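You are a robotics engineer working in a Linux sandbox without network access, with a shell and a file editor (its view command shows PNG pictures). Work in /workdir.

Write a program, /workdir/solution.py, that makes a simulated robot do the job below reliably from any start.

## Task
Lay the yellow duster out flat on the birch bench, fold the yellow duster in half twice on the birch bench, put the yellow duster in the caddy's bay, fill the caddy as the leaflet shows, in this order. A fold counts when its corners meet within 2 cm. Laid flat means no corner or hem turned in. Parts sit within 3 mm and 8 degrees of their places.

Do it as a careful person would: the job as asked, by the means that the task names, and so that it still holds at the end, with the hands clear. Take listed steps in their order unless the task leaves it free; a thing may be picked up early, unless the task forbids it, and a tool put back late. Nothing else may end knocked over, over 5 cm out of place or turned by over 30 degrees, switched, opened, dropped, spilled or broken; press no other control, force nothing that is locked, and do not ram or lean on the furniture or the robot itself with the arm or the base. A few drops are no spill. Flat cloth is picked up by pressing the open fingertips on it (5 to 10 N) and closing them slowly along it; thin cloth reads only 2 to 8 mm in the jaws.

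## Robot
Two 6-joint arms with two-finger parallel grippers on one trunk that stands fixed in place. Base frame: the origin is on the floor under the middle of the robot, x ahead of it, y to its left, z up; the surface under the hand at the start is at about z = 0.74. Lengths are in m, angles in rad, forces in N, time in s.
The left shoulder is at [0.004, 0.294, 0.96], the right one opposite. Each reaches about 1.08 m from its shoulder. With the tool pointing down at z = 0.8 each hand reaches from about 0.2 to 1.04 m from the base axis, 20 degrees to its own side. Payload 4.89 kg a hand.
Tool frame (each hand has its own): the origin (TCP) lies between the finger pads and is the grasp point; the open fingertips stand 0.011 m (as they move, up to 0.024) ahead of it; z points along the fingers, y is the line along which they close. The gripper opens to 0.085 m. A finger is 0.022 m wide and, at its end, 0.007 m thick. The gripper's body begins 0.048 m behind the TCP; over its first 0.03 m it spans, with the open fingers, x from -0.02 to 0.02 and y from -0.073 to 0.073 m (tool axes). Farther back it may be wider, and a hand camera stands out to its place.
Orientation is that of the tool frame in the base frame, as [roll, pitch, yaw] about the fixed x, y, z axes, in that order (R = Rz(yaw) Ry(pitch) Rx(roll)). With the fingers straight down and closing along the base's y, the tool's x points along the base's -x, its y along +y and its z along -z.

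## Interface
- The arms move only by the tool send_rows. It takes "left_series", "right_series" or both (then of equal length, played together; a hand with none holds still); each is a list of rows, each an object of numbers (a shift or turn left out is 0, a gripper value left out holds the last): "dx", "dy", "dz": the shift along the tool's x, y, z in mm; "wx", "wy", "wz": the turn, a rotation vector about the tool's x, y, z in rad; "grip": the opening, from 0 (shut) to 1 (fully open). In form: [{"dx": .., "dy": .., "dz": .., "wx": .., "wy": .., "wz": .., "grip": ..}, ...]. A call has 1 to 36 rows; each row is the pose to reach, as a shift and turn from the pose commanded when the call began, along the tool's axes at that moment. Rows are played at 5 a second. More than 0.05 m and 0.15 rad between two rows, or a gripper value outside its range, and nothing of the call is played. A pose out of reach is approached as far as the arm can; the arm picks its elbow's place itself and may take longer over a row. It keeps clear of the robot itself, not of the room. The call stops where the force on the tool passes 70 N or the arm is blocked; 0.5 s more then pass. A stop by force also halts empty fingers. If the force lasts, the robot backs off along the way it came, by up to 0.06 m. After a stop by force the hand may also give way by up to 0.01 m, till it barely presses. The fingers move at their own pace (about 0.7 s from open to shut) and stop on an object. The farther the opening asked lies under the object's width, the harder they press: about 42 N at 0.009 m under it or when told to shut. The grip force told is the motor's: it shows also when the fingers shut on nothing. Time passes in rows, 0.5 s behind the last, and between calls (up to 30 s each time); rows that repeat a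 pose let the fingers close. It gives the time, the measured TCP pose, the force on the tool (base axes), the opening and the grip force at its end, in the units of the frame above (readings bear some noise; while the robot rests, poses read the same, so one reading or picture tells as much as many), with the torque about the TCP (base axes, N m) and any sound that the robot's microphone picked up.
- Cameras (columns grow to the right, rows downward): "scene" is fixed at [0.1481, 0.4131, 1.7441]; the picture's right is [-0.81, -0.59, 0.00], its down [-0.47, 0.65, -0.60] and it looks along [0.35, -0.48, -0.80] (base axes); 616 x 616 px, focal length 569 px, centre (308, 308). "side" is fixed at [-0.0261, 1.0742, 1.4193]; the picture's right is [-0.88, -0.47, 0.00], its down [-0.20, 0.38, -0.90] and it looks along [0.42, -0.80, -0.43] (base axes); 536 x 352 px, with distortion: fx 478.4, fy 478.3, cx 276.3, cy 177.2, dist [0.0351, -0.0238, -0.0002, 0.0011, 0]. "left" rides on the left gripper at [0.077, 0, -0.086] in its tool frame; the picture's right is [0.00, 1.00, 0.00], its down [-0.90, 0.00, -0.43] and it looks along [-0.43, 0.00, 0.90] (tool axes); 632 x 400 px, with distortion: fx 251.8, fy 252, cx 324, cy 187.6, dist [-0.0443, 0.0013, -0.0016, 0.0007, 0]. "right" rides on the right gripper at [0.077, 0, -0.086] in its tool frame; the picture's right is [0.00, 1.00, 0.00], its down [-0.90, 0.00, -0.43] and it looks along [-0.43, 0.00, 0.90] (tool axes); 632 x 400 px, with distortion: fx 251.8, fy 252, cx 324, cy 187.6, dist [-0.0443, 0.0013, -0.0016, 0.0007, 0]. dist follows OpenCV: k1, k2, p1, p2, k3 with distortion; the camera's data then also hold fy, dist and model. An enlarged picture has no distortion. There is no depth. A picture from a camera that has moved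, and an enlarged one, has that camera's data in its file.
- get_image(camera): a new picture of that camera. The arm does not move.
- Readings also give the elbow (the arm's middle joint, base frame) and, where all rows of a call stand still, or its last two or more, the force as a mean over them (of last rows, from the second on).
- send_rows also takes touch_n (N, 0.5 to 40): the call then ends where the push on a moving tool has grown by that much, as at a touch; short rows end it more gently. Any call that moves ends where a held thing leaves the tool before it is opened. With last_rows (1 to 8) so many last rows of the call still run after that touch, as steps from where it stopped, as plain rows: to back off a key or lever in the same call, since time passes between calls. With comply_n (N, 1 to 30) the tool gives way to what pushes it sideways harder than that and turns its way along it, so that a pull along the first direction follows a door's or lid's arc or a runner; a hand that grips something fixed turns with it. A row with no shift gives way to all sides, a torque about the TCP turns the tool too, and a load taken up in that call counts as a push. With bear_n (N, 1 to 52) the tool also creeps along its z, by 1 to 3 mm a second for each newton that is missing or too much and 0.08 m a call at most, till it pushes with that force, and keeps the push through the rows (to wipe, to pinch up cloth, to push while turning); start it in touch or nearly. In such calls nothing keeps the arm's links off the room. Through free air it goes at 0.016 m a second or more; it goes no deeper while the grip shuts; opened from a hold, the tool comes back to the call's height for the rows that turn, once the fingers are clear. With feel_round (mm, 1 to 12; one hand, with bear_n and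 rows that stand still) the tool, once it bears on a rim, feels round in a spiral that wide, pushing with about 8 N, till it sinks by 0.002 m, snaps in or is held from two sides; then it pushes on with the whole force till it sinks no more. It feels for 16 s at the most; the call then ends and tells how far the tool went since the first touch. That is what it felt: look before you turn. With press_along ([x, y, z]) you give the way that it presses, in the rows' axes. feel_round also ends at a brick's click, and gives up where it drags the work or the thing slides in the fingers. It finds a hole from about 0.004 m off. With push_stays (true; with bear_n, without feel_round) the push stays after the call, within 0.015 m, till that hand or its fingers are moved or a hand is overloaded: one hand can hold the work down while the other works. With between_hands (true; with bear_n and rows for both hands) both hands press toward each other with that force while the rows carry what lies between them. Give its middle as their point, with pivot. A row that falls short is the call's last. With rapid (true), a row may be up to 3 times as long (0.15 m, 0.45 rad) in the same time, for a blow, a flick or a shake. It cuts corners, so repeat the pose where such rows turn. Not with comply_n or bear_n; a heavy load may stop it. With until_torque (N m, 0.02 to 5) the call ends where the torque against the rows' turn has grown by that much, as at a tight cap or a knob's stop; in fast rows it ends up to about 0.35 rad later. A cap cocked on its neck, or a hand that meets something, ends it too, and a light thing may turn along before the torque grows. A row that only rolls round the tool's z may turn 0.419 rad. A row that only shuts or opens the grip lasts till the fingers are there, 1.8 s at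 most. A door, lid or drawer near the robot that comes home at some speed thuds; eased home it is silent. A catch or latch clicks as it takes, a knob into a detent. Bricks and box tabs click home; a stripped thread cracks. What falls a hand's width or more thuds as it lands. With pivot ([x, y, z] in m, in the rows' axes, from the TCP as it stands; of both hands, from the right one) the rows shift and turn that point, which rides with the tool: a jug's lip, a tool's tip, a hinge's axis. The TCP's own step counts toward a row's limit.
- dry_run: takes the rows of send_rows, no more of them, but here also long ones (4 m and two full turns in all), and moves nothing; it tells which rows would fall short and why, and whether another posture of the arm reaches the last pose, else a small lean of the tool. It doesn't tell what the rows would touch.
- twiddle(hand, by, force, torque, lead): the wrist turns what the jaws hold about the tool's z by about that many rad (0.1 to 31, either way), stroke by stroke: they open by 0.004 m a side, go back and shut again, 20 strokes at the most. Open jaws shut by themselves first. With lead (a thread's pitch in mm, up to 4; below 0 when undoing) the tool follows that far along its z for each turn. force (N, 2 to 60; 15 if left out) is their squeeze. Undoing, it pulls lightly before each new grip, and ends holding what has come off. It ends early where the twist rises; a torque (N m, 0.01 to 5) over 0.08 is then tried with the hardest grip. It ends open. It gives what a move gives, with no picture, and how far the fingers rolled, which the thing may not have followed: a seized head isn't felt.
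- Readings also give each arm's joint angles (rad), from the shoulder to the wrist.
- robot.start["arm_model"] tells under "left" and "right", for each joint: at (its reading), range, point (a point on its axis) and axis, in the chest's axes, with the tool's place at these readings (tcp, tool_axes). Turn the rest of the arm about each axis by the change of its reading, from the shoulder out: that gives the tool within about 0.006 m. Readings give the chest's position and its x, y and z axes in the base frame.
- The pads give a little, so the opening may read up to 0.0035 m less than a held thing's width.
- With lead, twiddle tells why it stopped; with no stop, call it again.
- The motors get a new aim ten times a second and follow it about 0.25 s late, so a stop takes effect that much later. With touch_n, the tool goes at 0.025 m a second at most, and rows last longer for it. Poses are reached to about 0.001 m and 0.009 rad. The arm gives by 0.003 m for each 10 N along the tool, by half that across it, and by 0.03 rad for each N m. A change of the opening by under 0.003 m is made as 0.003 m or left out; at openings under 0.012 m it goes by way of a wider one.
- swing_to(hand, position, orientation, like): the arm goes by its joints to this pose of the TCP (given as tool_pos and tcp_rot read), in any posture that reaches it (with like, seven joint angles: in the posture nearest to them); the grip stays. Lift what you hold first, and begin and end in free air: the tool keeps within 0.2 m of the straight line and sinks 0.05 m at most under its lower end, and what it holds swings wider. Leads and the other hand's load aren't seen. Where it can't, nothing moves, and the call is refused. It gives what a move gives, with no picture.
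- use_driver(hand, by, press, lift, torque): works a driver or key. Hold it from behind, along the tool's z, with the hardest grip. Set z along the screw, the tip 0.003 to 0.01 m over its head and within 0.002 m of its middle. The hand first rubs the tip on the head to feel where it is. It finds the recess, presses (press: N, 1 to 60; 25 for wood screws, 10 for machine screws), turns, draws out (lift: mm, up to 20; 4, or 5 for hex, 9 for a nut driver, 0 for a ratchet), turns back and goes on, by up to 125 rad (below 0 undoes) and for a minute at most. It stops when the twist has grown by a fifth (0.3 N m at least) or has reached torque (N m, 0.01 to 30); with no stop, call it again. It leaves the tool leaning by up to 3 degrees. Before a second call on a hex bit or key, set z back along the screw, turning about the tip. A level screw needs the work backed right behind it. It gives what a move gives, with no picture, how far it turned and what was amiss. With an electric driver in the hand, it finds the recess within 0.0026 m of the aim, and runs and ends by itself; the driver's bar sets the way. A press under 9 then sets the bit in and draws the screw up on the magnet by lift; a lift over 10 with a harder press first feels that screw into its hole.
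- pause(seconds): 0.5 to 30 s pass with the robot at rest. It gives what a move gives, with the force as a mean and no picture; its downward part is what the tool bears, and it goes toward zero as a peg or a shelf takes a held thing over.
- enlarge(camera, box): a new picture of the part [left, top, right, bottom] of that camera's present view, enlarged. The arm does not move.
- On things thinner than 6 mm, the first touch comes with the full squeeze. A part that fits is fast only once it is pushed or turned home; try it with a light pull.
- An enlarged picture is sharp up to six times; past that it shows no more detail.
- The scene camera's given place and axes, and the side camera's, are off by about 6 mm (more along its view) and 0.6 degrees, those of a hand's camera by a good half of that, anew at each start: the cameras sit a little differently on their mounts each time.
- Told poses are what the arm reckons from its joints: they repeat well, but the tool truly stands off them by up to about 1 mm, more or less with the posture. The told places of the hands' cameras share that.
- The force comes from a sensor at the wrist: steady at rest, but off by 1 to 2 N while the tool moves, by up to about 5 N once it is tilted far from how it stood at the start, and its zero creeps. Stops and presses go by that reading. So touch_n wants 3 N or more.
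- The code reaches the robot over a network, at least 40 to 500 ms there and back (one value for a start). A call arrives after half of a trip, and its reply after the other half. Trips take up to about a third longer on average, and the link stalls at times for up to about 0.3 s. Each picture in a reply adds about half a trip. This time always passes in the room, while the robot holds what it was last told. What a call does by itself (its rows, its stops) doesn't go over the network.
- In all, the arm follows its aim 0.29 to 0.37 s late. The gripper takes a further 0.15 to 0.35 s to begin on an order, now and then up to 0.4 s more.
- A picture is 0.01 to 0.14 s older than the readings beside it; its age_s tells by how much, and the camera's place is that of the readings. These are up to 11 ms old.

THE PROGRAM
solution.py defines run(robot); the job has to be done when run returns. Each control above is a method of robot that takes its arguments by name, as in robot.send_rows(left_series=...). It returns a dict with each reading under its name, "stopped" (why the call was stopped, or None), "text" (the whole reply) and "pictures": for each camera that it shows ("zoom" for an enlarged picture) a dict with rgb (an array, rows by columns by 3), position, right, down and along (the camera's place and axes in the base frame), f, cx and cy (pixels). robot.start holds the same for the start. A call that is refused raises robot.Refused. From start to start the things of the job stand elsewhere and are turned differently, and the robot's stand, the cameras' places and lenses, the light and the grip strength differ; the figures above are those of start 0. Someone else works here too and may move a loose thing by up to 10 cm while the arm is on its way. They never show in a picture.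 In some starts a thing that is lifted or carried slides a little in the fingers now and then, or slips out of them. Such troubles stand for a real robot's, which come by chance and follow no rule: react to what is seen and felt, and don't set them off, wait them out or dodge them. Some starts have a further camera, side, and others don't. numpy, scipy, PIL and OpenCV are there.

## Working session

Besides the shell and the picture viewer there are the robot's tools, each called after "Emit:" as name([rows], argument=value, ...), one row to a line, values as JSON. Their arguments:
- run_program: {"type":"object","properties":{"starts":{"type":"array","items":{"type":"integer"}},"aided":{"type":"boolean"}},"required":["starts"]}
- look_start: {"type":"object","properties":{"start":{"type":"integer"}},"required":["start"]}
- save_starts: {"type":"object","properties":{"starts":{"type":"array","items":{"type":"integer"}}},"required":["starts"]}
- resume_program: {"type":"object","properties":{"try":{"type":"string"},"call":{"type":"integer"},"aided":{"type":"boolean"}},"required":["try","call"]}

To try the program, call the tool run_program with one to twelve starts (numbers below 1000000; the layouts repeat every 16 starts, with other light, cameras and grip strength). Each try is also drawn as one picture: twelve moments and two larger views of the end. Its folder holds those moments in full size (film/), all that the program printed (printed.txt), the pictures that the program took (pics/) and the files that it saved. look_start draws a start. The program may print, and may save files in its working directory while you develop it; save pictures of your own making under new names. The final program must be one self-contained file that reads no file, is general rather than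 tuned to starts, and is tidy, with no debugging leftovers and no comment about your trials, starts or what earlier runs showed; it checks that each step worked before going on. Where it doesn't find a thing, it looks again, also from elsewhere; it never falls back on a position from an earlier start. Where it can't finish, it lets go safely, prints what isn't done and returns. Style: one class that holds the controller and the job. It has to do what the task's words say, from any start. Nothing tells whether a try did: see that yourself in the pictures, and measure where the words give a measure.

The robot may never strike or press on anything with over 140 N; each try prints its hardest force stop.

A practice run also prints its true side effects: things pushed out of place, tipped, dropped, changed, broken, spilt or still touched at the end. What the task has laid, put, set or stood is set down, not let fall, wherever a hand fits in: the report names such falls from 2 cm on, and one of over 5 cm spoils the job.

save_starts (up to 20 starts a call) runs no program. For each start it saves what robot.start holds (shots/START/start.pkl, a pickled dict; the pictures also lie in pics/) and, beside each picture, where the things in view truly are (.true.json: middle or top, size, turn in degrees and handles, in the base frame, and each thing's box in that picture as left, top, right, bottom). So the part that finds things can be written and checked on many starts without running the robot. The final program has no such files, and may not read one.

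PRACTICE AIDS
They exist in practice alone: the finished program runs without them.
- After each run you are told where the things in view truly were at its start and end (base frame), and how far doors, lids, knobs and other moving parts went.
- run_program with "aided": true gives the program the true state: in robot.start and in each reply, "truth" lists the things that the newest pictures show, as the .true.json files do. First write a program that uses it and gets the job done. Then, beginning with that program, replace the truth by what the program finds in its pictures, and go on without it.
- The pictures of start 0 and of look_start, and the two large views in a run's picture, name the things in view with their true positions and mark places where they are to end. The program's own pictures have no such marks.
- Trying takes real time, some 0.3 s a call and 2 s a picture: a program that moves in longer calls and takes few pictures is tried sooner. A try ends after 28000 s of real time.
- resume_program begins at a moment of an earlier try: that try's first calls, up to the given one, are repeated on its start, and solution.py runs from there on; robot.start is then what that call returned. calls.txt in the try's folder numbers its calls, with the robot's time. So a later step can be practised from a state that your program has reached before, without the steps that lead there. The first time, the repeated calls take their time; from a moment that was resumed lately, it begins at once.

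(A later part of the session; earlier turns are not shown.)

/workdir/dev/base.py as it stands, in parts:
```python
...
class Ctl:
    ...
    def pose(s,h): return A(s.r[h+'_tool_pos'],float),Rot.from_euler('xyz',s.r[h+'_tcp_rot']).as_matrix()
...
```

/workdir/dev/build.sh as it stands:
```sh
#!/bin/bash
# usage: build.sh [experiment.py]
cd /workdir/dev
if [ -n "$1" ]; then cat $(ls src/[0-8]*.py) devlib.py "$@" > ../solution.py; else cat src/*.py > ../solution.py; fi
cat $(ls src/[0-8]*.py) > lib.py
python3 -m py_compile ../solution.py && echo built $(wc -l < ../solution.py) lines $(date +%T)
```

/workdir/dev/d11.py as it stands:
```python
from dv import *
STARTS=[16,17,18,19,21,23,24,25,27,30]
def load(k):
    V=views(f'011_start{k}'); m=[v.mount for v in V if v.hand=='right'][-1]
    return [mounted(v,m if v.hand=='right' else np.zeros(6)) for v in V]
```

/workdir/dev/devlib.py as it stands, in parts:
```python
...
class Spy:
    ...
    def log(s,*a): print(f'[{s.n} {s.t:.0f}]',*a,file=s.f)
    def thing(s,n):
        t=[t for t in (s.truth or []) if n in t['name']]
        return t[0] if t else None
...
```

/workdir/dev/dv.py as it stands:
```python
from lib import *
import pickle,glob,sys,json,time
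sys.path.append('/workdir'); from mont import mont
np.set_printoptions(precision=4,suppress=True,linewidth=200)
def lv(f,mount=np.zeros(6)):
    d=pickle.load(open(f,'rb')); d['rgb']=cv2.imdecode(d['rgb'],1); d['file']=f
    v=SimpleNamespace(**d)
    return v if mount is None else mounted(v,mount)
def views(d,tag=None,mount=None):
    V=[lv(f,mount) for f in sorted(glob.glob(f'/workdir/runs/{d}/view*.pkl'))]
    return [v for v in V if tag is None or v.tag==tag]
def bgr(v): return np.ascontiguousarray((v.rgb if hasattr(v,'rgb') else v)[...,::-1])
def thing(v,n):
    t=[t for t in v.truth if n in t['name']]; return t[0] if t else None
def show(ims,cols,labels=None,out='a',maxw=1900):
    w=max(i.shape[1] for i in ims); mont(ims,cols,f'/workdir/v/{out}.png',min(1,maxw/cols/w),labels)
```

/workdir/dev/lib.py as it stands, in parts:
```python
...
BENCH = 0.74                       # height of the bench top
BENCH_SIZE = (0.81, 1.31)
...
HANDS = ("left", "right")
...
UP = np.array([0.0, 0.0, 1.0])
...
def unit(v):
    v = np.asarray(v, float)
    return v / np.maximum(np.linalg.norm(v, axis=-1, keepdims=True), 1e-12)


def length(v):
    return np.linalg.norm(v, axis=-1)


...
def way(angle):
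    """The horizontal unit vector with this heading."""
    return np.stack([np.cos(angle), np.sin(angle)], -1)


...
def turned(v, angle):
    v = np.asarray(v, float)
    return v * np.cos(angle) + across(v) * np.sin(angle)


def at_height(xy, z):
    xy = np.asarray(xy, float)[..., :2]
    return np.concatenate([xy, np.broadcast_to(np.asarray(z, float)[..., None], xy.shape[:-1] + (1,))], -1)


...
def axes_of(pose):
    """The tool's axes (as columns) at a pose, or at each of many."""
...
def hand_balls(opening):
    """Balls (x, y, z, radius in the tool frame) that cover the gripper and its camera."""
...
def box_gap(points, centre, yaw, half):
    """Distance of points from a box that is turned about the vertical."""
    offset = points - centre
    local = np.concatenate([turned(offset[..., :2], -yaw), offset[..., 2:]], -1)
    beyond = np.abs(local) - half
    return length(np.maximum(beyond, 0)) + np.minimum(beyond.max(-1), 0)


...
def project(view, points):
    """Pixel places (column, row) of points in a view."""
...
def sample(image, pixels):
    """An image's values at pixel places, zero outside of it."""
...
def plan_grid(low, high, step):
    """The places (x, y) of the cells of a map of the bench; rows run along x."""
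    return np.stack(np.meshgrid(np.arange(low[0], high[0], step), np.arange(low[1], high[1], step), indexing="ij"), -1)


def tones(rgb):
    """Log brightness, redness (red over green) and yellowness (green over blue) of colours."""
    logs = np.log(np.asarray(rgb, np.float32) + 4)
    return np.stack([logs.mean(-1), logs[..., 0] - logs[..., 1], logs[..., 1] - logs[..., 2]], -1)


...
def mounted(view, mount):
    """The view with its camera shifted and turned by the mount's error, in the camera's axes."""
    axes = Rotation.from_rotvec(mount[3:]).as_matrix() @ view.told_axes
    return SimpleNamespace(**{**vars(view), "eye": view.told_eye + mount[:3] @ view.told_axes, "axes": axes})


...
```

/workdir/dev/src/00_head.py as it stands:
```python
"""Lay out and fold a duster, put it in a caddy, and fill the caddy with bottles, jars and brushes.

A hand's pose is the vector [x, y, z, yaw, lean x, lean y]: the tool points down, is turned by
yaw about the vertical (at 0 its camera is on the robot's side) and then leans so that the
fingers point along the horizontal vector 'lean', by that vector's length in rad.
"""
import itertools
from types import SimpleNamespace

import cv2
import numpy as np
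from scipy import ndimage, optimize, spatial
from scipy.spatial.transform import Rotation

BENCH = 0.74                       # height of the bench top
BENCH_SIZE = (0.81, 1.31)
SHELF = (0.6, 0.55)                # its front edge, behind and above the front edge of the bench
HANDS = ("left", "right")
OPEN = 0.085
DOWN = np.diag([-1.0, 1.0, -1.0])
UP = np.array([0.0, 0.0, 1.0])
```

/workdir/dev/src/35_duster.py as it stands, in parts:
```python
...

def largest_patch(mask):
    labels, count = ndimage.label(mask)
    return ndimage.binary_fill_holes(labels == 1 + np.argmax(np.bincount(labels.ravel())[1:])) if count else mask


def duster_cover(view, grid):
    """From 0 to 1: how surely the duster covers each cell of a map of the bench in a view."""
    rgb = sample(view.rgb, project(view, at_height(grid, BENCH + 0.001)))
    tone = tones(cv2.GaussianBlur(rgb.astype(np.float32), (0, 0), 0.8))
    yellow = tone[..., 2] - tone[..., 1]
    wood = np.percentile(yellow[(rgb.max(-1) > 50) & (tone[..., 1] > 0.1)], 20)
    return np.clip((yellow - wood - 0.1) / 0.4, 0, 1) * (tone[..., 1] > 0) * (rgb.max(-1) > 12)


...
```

```bash
cd /workdir/dev; cat >> d11.py <<'E'
def true_parts(v,V=None):
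    "name, centre, axis"
    out=[]; b=[thing(w,'stain board') for w in ([v]+(V or []))]; b=np.array([x for x in b if x][0]['centre'][:2])
    for t in v.truth:
        if t['name'].split()[-1] in('bottle','jar','brush'):
            c=np.array(t['centre']); ax=UP
            if t['tilt']>20:
                u=way(np.radians(t['yaw']-90)); u=u*np.sign(u@(c[:2]-b)); a=np.radians(t['tilt']); ax=at_height(u*np.sin(a),np.cos(a))
                if 'dark' in t['name'] and t['yaw']==-132: ax=at_height(way(np.radians(-42)),0)
            out.append((t['name'].split()[0].replace('stubby','brush'),t['name'].split()[-1],c,ax))
    return out
def wood_of(V,hand):
    W=[]
    for v in V:
        if v.hand==hand and v.tag=='survey':
            g=plan_grid((0.4,-0.55),(0.65,0.6),0.005); W.append(tones(sample(v.rgb,project(v,at_height(g,BENCH)))).reshape(-1,3)[np.abs(g[...,1].ravel()-v.eye[1])<0.3])
    W=np.vstack(W); W=W[W[:,0]>3.5]; m=np.median(W[W[:,0]>np.median(W[:,0])],0)
    return m
E
cat > s1.py <<'E'
from d11 import *
import collections
S=collections.defaultdict(list)
def T(v,P):
    px=project(v,P); ok=(px>2).all(-1)&(px<np.array(v.rgb.shape[1::-1])-3).all(-1)
    loc=(P-v.eye)@v.axes.T; ok&=loc[...,1]/loc[...,2]<0.15
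    return tones(sample(v.rgb,px))[ok]
B={'bottle':(.066,[(.012,.012,'amber'),(.032,.012,'label'),(.059,.0093,'cap')]),'jar':(.045,[(.01,.019,'jar'),(.025,.019,'label'),(.04,.0194,'cap')]),'brush':(.121,[(.05,.006,'cap'),(.095,.0047,'ferrule'),(.11,.0055,'bristle')])}
for k in STARTS:
    V=load(k); cor=np.array(thing(V[0],'bench')['top'][:2])-np.array(BENCH_SIZE)/2; ref=wood_of(V,'right'); print(k,ref,wood_of(V,'left'))
    for v in V:
        if v.hand!='right' or v.tag=='cal': continue
        g=plan_grid(cor+(.02,.02),cor+(.4,.9),0.01).reshape(-1,2); keep=np.ones(len(g),bool); onb=~keep
        for t in v.truth:
            if 'centre' in t:
                if t['name'] in('stain board','finishing caddy'):
                    gap=box_gap(at_height(g,0),at_height(t['centre'],0),np.radians(t['yaw']),[t['size'][0]/2,t['size'][1]/2,1])
                    if 'board' in t['name']: onb=gap<-0.01; offb=gap>0.02
                    else: keep&=gap>0.02
                else: keep&=length(g-t['centre'][:2])>(0.15 if 'duster' in t['name'] else 0.055)
        if onb.any():
            S['wood']+=list(T(v,at_height(g[keep&offb],BENCH))-ref); S['board']+=list(T(v,at_height(g[keep&onb],0.75))-ref)
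        if v.tag=='survey': continue
        for n,kind,c,ax in true_parts(v,V):
            H,bands=B[kind]; w=unit(v.eye-c); side=unit(np.cross(ax,w)); front=np.cross(side,ax)
            if front@w>0.4:
                for z,r,cl in bands:
                    P=np.array([c+ax*(z-H/2)+r*(np.cos(p)*front+np.sin(p)*side) for p in(-.7,-.35,0,.35,.7)])
                    S[n if cl=='cap' else cl]+=list(T(v,P)-ref)
            if ax@w>0.4 and kind!='brush': S[n+' top']+=list(T(v,np.array([c+ax*H/2+side*s for s in(-.005,0,.005)]))-ref)
for n in sorted(S):
    a=np.array(S[n]); print('%-13s %5d'%(n,len(a)),*[np.percentile(a[:,i],[8,50,92]).round(2) for i in range(3)])
pickle.dump(dict(S),open('tones.pkl','wb'))
im=np.full((700,1500,3),40,np.uint8); rng=np.random.default_rng(0)
for n in sorted(S,key=lambda n:-len(S[n])):
    a=np.array(S[n]); a=a[rng.permutation(len(a))[:500]]
    col=dict(wood=(120,170,200),board=(130,140,90),amber=(0,50,120),label=(255,255,255),jar=(170,170,170),pine=(0,255,255),cherry=(0,140,255),mahogany=(0,0,255),walnut=(255,0,255),ebony=(0,0,0),clear=(255,255,180),dark=(0,200,0),gilt=(200,80,140),brush=(255,80,0)).get(n.split()[0])
    if col:
        for b,r,y in a: cv2.circle(im,(int(330+r*280),int(400-y*280)),2,col,-1); cv2.circle(im,(int(1050+(r+y)/2*280),int(130-b*200)),2,col,-1)
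cv2.imwrite('/workdir/v/a.png',im)
E
python3 s1.py
```

```text
16 [5.0011 0.2412 0.4025] [4.8762 0.2783 0.3939]
17 [4.9475 0.1975 0.3151] [5.1249 0.1978 0.3034]
18 [4.9759 0.1512 0.3108] [5.2083 0.14   0.3046]
19 [4.9304 0.1836 0.3677] [5.0606 0.2039 0.3872]
21 [5.096  0.0593 0.2364] [5.1129 0.1576 0.2998]
23 [4.9632 0.1881 0.3208] [5.151  0.1567 0.2857]
24 [4.9262 0.2794 0.4261] [5.0751 0.1996 0.4024]
25 [4.7715 0.1754 0.3761] [4.6975 0.2202 0.4094]
27 [4.7307 0.2277 0.4253] [4.9395 0.1883 0.3909]
30 [4.8745 0.2716 0.4159] [5.0148 0.2102 0.3878]
amber           900 [-1.94 -1.45 -1.  ] [-0.06  0.27  0.35] [-0.05  0.26  0.45]
board          6389 [-0.89 -0.34 -0.14] [-0.37 -0.33 -0.3 ] [-0.23 -0.2  -0.14]
bristle         110 [-0.65 -0.4  -0.13] [-0.01  0.02  0.05] [0.01 0.05 0.13]
brush           163 [-1.61 -1.05 -0.83] [-0.51 -0.34 -0.13] [-0.67 -0.58 -0.37]
cherry          168 [-1.29 -0.91 -0.41] [0.45 0.54 0.59] [0.5  0.8  1.08]
cherry top      125 [-0.87 -0.23  0.1 ] [0.28 0.42 0.57] [0.03 0.37 0.85]
clear           206 [-0.55 -0.08  0.32] [-0.16 -0.12 -0.07] [-0.24 -0.19 -0.1 ]
clear top        69 [0.   0.5  0.73] [-0.18 -0.16 -0.11] [-0.29 -0.26 -0.19]
dark            142 [-1.39 -0.98 -0.53] [-0.73 -0.63 -0.47] [0.07 0.17 0.28]
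dark top        126 [-1.16 -0.54 -0.21] [-0.67 -0.59 -0.39] [-0.11  0.07  0.19]
ebony            71 [-1.96 -1.54 -0.87] [-0.19 -0.14 -0.04] [-0.27 -0.15  0.  ]
ebony top       148 [-1.56 -0.6  -0.1 ] [-0.19 -0.16 -0.08] [-0.32 -0.29 -0.19]
ferrule         113 [-1.05 -0.74 -0.32] [-0.2  -0.07  0.02] [-0.12 -0.    0.1 ]
gilt            120 [-1.19 -0.78 -0.16] [-0.04  0.17  0.26] [-0.97 -0.81 -0.18]
gilt top        125 [-0.83 -0.22  0.09] [-0.04  0.14  0.24] [-0.96 -0.83 -0.6 ]
jar             560 [-0.98 -0.29  0.31] [-0.18 -0.11 -0.05] [-0.16 -0.1   0.02]
label          1373 [-1.11 -0.26  0.34] [-0.16 -0.11 -0.03] [-0.22 -0.15  0.01]
mahogany        105 [-1.38 -0.87 -0.26] [0.59 1.   1.15] [-0.26 -0.1   0.06]
mahogany top    107 [-1.04 -0.29 -0.02] [0.3  0.53 1.01] [-0.3  -0.27 -0.14]
pine            157 [-1.11 -0.6  -0.07] [0.01 0.06 0.12] [0.66 1.07 1.4 ]
pine top        130 [-0.82 -0.05  0.21] [-0.02  0.02  0.1 ] [0.23 0.78 1.19]
walnut          198 [-1.57 -1.13 -0.64] [0.21 0.29 0.34] [-0.    0.22  0.35]
walnut top       67 [-1.23 -0.49 -0.06] [-0.01  0.16  0.3 ] [-0.23 -0.08  0.24]
wood          44467 [-0.77 -0.22  0.17] [-0.02  0.02  0.07] [-0.02  0.06  0.15]
```

View /workdir/v/a.png

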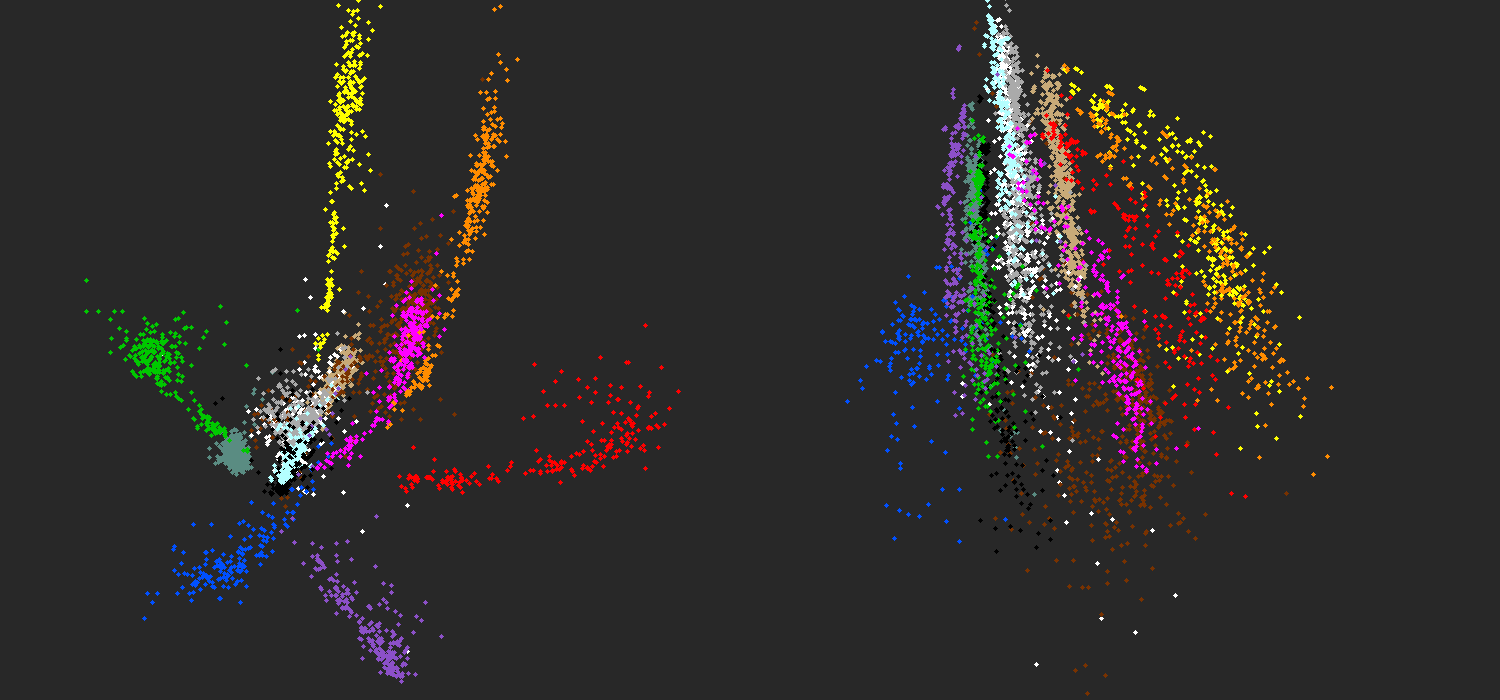

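```bash
cd /workdir/dev; cat > src/25_paint.py <<'E'


# ---------------------------------------------------------------- colours

# Tones in full light as differences from the bench's, their spread, and the share of sheen that may lie on them.
PAINTS = {"wood": ((0.0, 0.0, 0.0), 0.035, 0.2),
          "board": ((-0.2, -0.35, -0.21), 0.04, 0.05),
          "shirt": ((-0.7, -1.0, -0.25), 0.2, 0.05),
          "duster": ((-0.2, 0.03, 0.8), 0.12, 0.0),
          "white": ((0.3, -0.14, -0.18), 0.035, 0.3),
          "amber": ((-1.25, 0.28, 0.25), 0.08, 0.06),
          "pine": ((-0.3, 0.06, 1.25), 0.08, 0.6),
          "cherry": ((-0.6, 0.55, 0.9), 0.08, 0.6),
          "mahogany": ((-0.65, 1.1, -0.05), 0.08, 0.6),
          "walnut": ((-0.9, 0.3, 0.22), 0.06, 0.6),
          "ebony": ((-1.45, -0.16, -0.22), 0.05, 0.6),
          "clear": ((0.4, -0.15, -0.23), 0.035, 0.6),
          "dark": ((-0.7, -0.68, 0.16), 0.08, 0.4),
          "gilt": ((-0.5, 0.2, -0.92), 0.08, 0.6),
          "brush": ((-0.85, -0.45, -0.65), 0.1, 0.15)}
SHEEN = np.array([0.0, -0.17, -0.3])
SHADE = np.array([1.0, -0.06, -0.12])
TONE_LOW, TONE_STEP, TONE_CELLS = np.array([-3.3, -1.8, -1.4]), np.array([0.15, 0.025, 0.025]), np.array([32, 140, 140])


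def tone_cells(tone):
    return tuple(np.moveaxis(np.clip(np.round((tone - TONE_LOW) / TONE_STEP), 0, TONE_CELLS - 1).astype(int), -1, 0))


@functools.cache
def paint_table(paint):
    """How likely the paint is to show each tone, in light or shade, with or without sheen."""
    tone, spread, gloss = PAINTS[paint]
    to_logs = np.array([[3, 3, 3], [2, -1, -1], [1, 1, -2]]) / 3
    lit = np.exp(2.2 * (tone + np.linspace(-0.9, 0.2, 60)[:, None, None] * SHADE) @ to_logs)
    sheen = gloss * np.linspace(0, 1, 200)[:, None] ** 5 * np.exp(2.2 * SHEEN @ to_logs)
    table = np.zeros(TONE_CELLS, np.float32)
    np.add.at(table, tone_cells(np.log(lit + sheen) / 2.2 @ np.linalg.inv(to_logs)), 1 / 12000)
    return ndimage.gaussian_filter(table, np.array([0.17, spread, spread]) / TONE_STEP) / float(TONE_STEP.prod())


@functools.cache
def chance_table(paint):
    """The chance that a tone belongs to the paint rather than to the bench, the board or something unknown."""
    others = sum(paint_table(ground) for ground in ("wood", "board") if ground != paint)
    return paint_table(paint) / (paint_table(paint) + others + 0.05)


def chances(view, points, paints):
    """For each of the paints, the chance that a view shows it at these points; nan where it doesn't show them."""
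    pixels = project(view, points)
    cells = tone_cells(tones(sample(view.rgb, pixels)) - view.wood)
    seen = sample(view.clear, pixels) == 255
    return [np.where(seen, chance_table(paint)[cells], np.nan) for paint in paints]


def average(values, axis=0, blank=0.0):
    """The mean of the values that are known."""
    known = ~np.isnan(values)
    return (np.where(known, values, 0).sum(axis) + 1e-3 * blank) / (known.sum(axis) + 1e-3)


def paint_map(views, points, paint):
    return average([chances(view, points, [paint])[0] for view in views])


def wood_tone(view):
    """The tone of the bench in full light: that of the bright half of what lies under a camera that looks down on it."""
    pixels = project(view, at_height(view.eye[:2] + plan_grid((-0.06, -0.2), (0.1, 0.2), 0.004), BENCH))
    tone = tones(sample(view.rgb, pixels))[sample(view.clear, pixels) == 255]
    return np.median(tone[tone[:, 0] > np.median(tone[:, 0])], 0)


def clear_of_fingers(view, pose, opening):
    """A mask of the part of a hand camera's picture that the gripper leaves free."""
    balls = hand_balls(opening)
    centres = pose[:3] + balls[:, :3] @ axes_of(pose).T
    depths = (centres - view.eye) @ view.axes[2]
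    clear = np.full(view.rgb.shape[:2], 255, np.uint8)
    for pixel, depth, ball in zip(project(view, centres), depths, balls):
        if ball[2] > -0.08:
            cv2.circle(clear, np.round(pixel).astype(int).tolist(), int(view.focal[0] * (ball[3] + 0.005) / depth), 0, -1)
    return clear
E
sed -i 's/^import itertools/import functools\nimport itertools/' src/00_head.py
cat >> d11.py <<'E'
def load(k):
    V=views(f'011_start{k}'); m=[v.mount for v in V if v.hand=='right'][-1]
    V=[mounted(v,m if v.hand=='right' else np.zeros(6)) for v in V]
    for v in V: v.clear=clear_of_fingers(v,v.pose,v.opening)
    W={v.hand:wood_tone(v) for v in V[:2]}
    for v in V: v.wood=W[v.hand]
    return V
E
./build.sh; python3 -c "
from d11 import *
ims=[];lab=[]
t=time.time(); [chance_table(p) for p in PAINTS]; print(time.time()-t)
for k in STARTS:
    V=load(k); print(k,V[0].wood-wood_of(V,'left'),V[1].wood-wood_of(V,'right'))
    if k not in (16,21,24,27): continue
    S=[v for v in V if v.tag=='survey']
    g=at_height(plan_grid((0.15,-0.8),(1.15,0.85),0.004),BENCH)
    ims.append(np.uint8(np.stack([paint_map(S,g,p) for p in ('white','shirt','wood')],-1)[::-1,::-1]*255))
    ims.append(np.uint8(np.stack([paint_map(S,g,p) for p in ('board','duster','amber')],-1)[::-1,::-1]*255))
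    v=S[0]; ims.append(cv2.resize(np.where(v.clear[...,None]>0,bgr(v),bgr(v)//2+100),(412,250))); v=S[2]
    s=chances(v,g,['shirt'])[0]>0.3; print('shirt',np.percentile(tones(sample(v.rgb,project(v,g[s])))-v.wood,[10,50,90],axis=0).round(2).tolist())
    s=chances(v,g,['duster'])[0]>0.3; print('dust',np.percentile(tones(sample(v.rgb,project(v,g[s])))-v.wood,[10,50,90],axis=0).round(2).tolist())
show(ims,3)"
```

```text
built 915 lines 15:06:15
0.3211653232574463
16 [ 0.0668 -0.0165 -0.0329] [-0.1309 -0.0015  0.0069]
shirt [[-1.15, -0.75, -0.23], [-0.77, -0.67, -0.2], [-0.58, -0.51, -0.14]]
dust [[-0.44, 0.03, 0.45], [-0.32, 0.05, 0.67], [-0.21, 0.07, 0.77]]
17 [ 0.0223 -0.0065 -0.0157] [-0.0692 -0.0163 -0.0132]
18 [ 0.1207 -0.0126 -0.0343] [-0.0743 -0.0025  0.0069]
19 [ 0.0529 -0.0057 -0.0165] [-0.0711 -0.0208 -0.0245]
21 [ 0.054 -0.01  -0.018] [-0.0695 -0.0008  0.0063]
shirt [[-1.05, -0.74, -0.22], [-0.69, -0.67, -0.2], [-0.47, -0.51, -0.13]]
dust [[-0.54, 0.04, 0.45], [-0.38, 0.05, 0.63], [-0.3, 0.07, 0.73]]
23 [ 0.1321 -0.0094 -0.0284] [-0.0308 -0.0068  0.0041]
24 [ 0.0337 -0.0162 -0.0424] [-0.1614 -0.0696 -0.0791]
shirt [[-0.95, -0.75, -0.22], [-0.66, -0.68, -0.21], [-0.45, -0.51, -0.19]]
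dust [[-0.33, 0.04, 0.45], [-0.26, 0.05, 0.63], [-0.18, 0.06, 0.76]]
25 [ 0.0927 -0.0093 -0.0288] [-0.0296 -0.0172 -0.0092]
27 [ 0.1884 -0.0118 -0.0358] [-0.0435 -0.0046  0.0005]
shirt [[-1.23, -0.75, -0.23], [-0.82, -0.67, -0.21], [-0.59, -0.46, -0.15]]
dust [[-0.71, 0.05, 0.59], [-0.57, 0.07, 0.76], [-0.44, 0.08, 0.82]]
30 [ 0.0366 -0.0089 -0.0231] [-0.0452 -0.0252 -0.0236]
```

View /workdir/v/a.png

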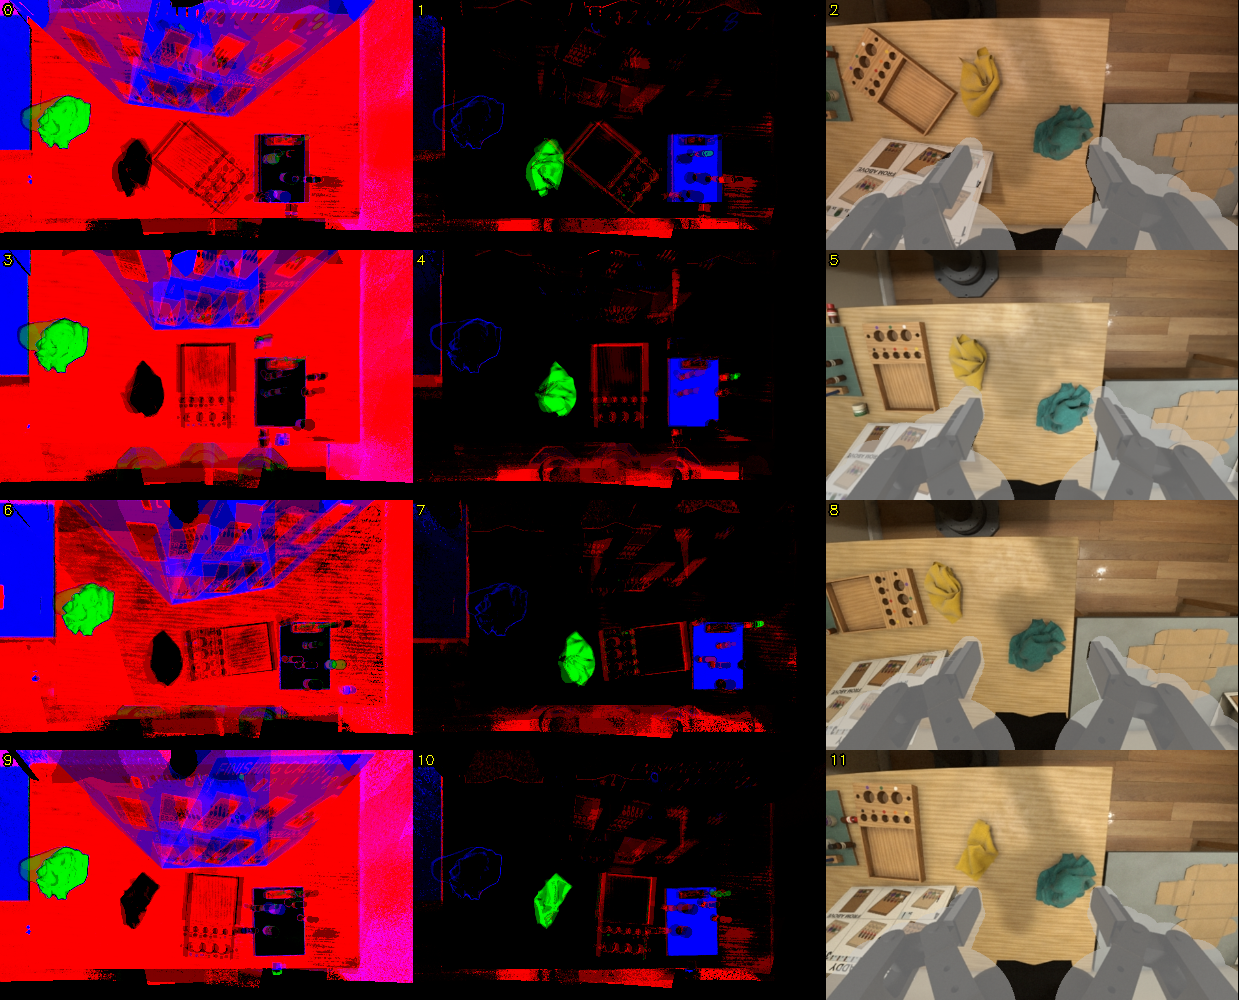

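```bash
cd /workdir/dev; python3 - <<'E'
import re
s=open('src/25_paint.py').read()
s=s.replace('"shirt": ((-0.7, -1.0, -0.25), 0.2, 0.05)','"shirt": ((-0.55, -0.7, -0.22), 0.08, 0.03)').replace('"duster": ((-0.2, 0.03, 0.8), 0.12, 0.0)','"duster": ((-0.25, 0.04, 0.68), 0.1, 0.0)')
a=s.index('def wood_tone'); b=s.index('def clear_of_fingers')
s=s[:a]+'''def wood_tone(views):
    """The tone of the bench in full light, as the camera of these views from above shows it."""
    grid = at_height(plan_grid((0.4, -0.55), (0.68, 0.6), 0.004), BENCH)
    tone = np.vstack([tones(sample(view.rgb, project(view, grid)))[sample(view.clear, project(view, grid)) == 255]
                      for view in views])
    tone = tone[tone[:, 1] > np.percentile(tone[:, 1], 60) - 0.12]
    tone = tone - (tone[:, :1] - np.percentile(tone[:, 0], 75)) * SHADE
    return np.percentile(tone, 40, axis=0)


'''+s[b:]
open('src/25_paint.py','w').write(s)
E
cat > src/27_room.py <<'E'


# ---------------------------------------------------------------- the room

BOARD_TOP = 0.75
BOARD_HALF = (0.135, 0.1)
HOLDER = ((0.105, 0.0), (0.016, 0.05, 0.032))      # the brushes' holder on the board: middle and half size
LEAFLET = (0.193, 0.42, 0.265)                     # it leans back from its front edge


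def find_corner(views):
    """The bench's near right corner, by the steps in tone along its front edge and its two ends."""
    def steps(places, normal):
        found = []
        for view in views:
            inner, outer = (project(view, at_height(places + side * np.array(normal), BENCH)) for side in (0.005, -0.005))
            seen = (sample(view.clear, inner) == 255) & (sample(view.clear, outer) == 255)
            step = (tones(sample(view.rgb, inner)) - tones(sample(view.rgb, outer))) @ (1, 0, 3)
            found.append(np.where(seen, np.clip(step, -0.25, 0.25), np.nan))
        return average(np.concatenate(found, 1), 1)

    front = plan_grid((0.15, -0.55), (0.5, 0.55), 0.002)
    x = front[np.argmax(steps(front[:, ::3], (1, 0))), 0, 0]
    end = plan_grid((x + 0.02, -0.85), (x + 0.45, -0.45), 0.002).swapaxes(0, 1)[:, ::3]
    return np.array([x, end[np.argmax(steps(end, (0, 1)) + steps(end + (0, BENCH_SIZE[1]), (0, -1))), 0, 1]])


def find_rectangle(views, grid, paint, half, depth=1.0):
    """The pose (x, y, yaw) at which a rectangle's rim, from its front edge to some depth, fits a paint best, and how well."""
    share = np.float32(paint_map(views, grid, paint) - 0.5)
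    cells = plan_grid((-80, -80), (81, 81), 1) * (grid[1, 0, 0] - grid[0, 0, 0])
    fits = []
    for yaw in np.radians(np.arange(-36, 37, 1.5)):
        local = turned(cells, -yaw)
        beyond = (np.abs(local) - half).max(-1)
        kernel = np.float32(-np.tanh(beyond / 0.002) * (np.abs(beyond) < 0.015) * (local[..., 0] < depth - half[0]))
        scores = 2 * cv2.filter2D(share, -1, kernel, borderType=cv2.BORDER_CONSTANT) / np.abs(kernel).sum()
        fits.append((np.array([*grid[np.unravel_index(np.argmax(scores), scores.shape)][:2], yaw]), scores.max()))
    return max(fits, key=lambda fit: fit[1])


def find_leaflet(views, corner):
    """The faces of a hull round the standing leaflet, or None."""
    deep, wide, high = LEAFLET
    grid = at_height(plan_grid(corner + (0.2, 0.05), corner + (0.75, 1.25), 0.003), BENCH + 0.002)
    pose, fit = find_rectangle(views, grid, "white", (deep / 2, wide / 2), 0.015)
    profile = ((-deep / 2, -0.05), (-deep / 2, 0.005), (deep / 2 - 0.03, high), (deep / 2, high), (deep / 2, -0.05))
    points = [at_height(pose[:2] + turned((x, y), pose[2]), BENCH + z) for x, z in profile for y in (-wide / 2, wide / 2)]
    return spatial.ConvexHull(points).equations if fit > 0.45 else None


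def find_shirt(views, corner):
    """The faces of a hull round the heaped shirt, or None."""
    grid = plan_grid(corner, corner + BENCH_SIZE, 0.004)
    cells = grid[largest_patch(ndimage.binary_opening(paint_map(views, at_height(grid, BENCH + 0.015), "shirt") > 0.6))]
    if len(cells) < 700:
        return None
    middle = cells.mean(0)
    points = [at_height(cells, BENCH - 0.05), at_height(cells, BENCH + 0.04), at_height((cells + middle) / 2, BENCH + 0.08)]
    return spatial.ConvexHull(np.vstack(points)).equations


def largest_patch(mask):
    labels, count = ndimage.label(mask)
    return ndimage.binary_fill_holes(labels == 1 + np.argmax(np.bincount(labels.ravel())[1:])) if count else mask
E
python3 - <<'E'
s=open('/workdir/dev/src/35_duster.py').read()
a=s.index('def largest_patch'); b=s.index('def duster_cover')
open('/workdir/dev/src/35_duster.py','w').write(s[:a]+s[b:])
s=open('/workdir/dev/d11.py').read()
s=s.replace("W={v.hand:wood_tone(v) for v in V[:2]}","W={h:wood_tone([v for v in V if v.tag=='survey' and v.hand==h]) for h in HANDS}")
open('/workdir/dev/d11.py','w').write(s)
E
./build.sh; python3 -c "
from d11 import *
for k in STARTS:
    V=load(k); S=[v for v in V if v.tag=='survey']; t0=time.time()
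    cor=np.array(thing(V[0],'bench')['top'][:2])-np.array(BENCH_SIZE)/2; c=find_corner(S)
    g=at_height(plan_grid(c+(.2,.05),c+(.75,1.25),.003),BENCH+.002); l=thing(S[3],'leaflet')
    p,f=find_rectangle(S,g,'white',(.193/2,.21),.015); p1,f1=find_rectangle(S[:1],g,'white',(.193/2,.21),.015)
    P=[v for v in V if v.tag=='parts']; b=thing(P[-1],'stain board')
    q,fb=find_rectangle(P,at_height(plan_grid(c,c+(.5,.6),.003),BOARD_TOP),'board',BOARD_HALF)
    sh=find_shirt(S,c)
    print(k,(V[0].wood-wood_of(V,'left')).round(2),(V[1].wood-wood_of(V,'right')).round(2),((c-cor)*1000).round(),'leaf',((p[:2]-l['centre'][:2])*1000).round(),round(np.degrees(p[2])-l['yaw']-90,1),round(f,2),((p1-p)*1000).round(),round(f1,2),'board',((q[:2]-b['centre'][:2])*1000).round(),round(np.degrees(q[2])-b['yaw']-90,1),round(fb,2),len(sh),round(time.time()-t0,1))
" | sed 's/  */ /g'
```

```text
built 978 lines 15:07:27
16 [-0.01 0.01 0.02] [0.07 0.01 0.01] [-6. 1.] leaf [-186. 340.] -7.5 0.89 [ 3. -3. 0.] 0.71 board [0. 1.] 0.0 0.82 134 1.0Traceback (most recent call last):
  File "<string>", line 11, in <module>
    print(k,(V[0].wood-wood_of(V,'left')).round(2),(V[1].wood-wood_of(V,'right')).round(2),((c-cor)*1000).round(),'leaf',((p[:2]-l['centre'][:2])*1000).round(),round(np.degrees(p[2])-l['yaw']-90,1),round(f,2),((p1-p)*1000).round(),round(f1,2),'board',((q[:2]-b['centre'][:2])*1000).round(),round(np.degrees(q[2])-b['yaw']-90,1),round(fb,2),len(sh),round(time.time()-t0,1))
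                                                                                                                                 ~^^^^^^^^^^
TypeError: 'NoneType' object is not subscriptable
```

```bash
cd /workdir/dev; cat > r1.py <<'E'
from d11 import *
for k in STARTS:
    V=load(k); S=[v for v in V if v.tag=='survey']; t0=time.time()
    cor=np.array(thing(V[0],'bench')['top'][:2])-np.array(BENCH_SIZE)/2; c=find_corner(S)
    g=at_height(plan_grid(c+(.2,.05),c+(.75,1.25),.003),BENCH+.002); L=[thing(v,'leaflet') for v in V]; L=[l for l in L if l]; l=L[0]
    if len({str(l['centre']) for l in L})>1: print([(i,thing(v,'leaflet')['centre']) for i,v in enumerate(V[:9]) if thing(v,'leaflet')])
    p,f=find_rectangle(S,g,'white',(.193/2,.21),.015); p1,f1=find_rectangle(S[:1],g,'white',(.193/2,.21),.015)
    P=[v for v in V if v.tag=='parts']; b=thing(P[-1],'stain board')
    q,fb=find_rectangle(P,at_height(plan_grid(c,c+(.5,.6),.003),BOARD_TOP),'board',BOARD_HALF)
    sh=find_shirt(S,c)
    print(k,(V[0].wood-wood_of(V,'left')).round(2),(V[1].wood-wood_of(V,'right')).round(2),((c-cor)*1000).round(),'leaf',((p[:2]-l['centre'][:2])*1000).round(),round(np.degrees(p[2])-l['yaw']-90,1),round(f,2),((p1-p)*1000).round(),round(f1,2),'board',((q[:2]-b['centre'][:2])*1000).round(),round(np.degrees(q[2])-b['yaw']-90,1),round(fb,2),len(sh),round(time.time()-t0,1))
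E
python3 r1.py | sed 's/  */ /g'
```

```text
[(2, [0.984, -0.22, 1.493]), (3, [0.984, -0.22, 1.493]), (4, [0.799, 0.128, 0.873]), (5, [0.799, 0.128, 0.873])]
16 [-0.01 0.01 0.02] [0.07 0.01 0.01] [-6. 1.] leaf [-186. 340.] -7.5 0.89 [ 3. -3. 0.] 0.71 board [0. 1.] 0.0 0.82 134 1.1
17 [-0. 0.01 0.02] [0.16 0. 0.01] [-8. 3.] leaf [-1. -1.] 0.5 0.89 [ 12. -153. 0.] 0.52 board [1. 0.] 0.0 0.78 122 1.0
18 [-0.03 0.01 0.02] [0.13 0. 0. ] [-2. 1.] leaf [-4. 1.] -0.5 0.84 [ 0. -21. 0.] 0.85 board [1. 1.] 0.0 0.75 122 1.0
19 [-0.02 0.01 0.02] [ 0.16 -0.01 0.02] [-4. 3.] leaf [-2. 2.] -0.5 0.85 [ -6. -18. 26.] 0.65 board [2. 0.] -1.5 0.86 128 1.1
21 [-0.01 0.01 0.02] [0.09 0.01 0.02] [-2. 3.] leaf [2. 1.] 0.5 0.88 [ 6. -24. -26.] 0.36 board [-2. 0.] -1.5 0.81 140 1.0
23 [-0. 0.01 0.02] [0.15 0.01 0.01] [-6. -3.] leaf [-1. 6.] -1.0 0.9 [ 3. -33. 26.] 0.72 board [0. 0.] 0.5 0.8 140 1.0
24 [-0.04 0.01 0.02] [ 0.09 -0.04 0.01] [-6. 1.] leaf [-3. 1.] 0.0 0.88 [0. 3. 0.] 0.94 board [0. 1.] 0.0 0.78 134 1.0
25 [0.01 0.01 0.02] [ 0.14 -0. 0.01] [-4. 3.] leaf [0. 6.] -0.5 0.93 [ 24. -234. 52.] 0.4 board [ 0. -1.] 0.5 0.83 110 0.9
27 [-0.02 0.01 0.02] [ 0.13 -0. -0. ] [-8. 3.] leaf [-5. 2.] -0.5 0.86 [-3. 0. 0.] 0.95 board [ 0. -1.] 0.5 0.81 128 1.1
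30 [-0.02 0.01 0.02] [ 0.1 -0.01 0.01] [-2. 5.] leaf [2. 0.] 0.5 0.86 [ 18. -201. 707.] 0.52 board [1. 2.] 0.0 0.7 134 1.0
```

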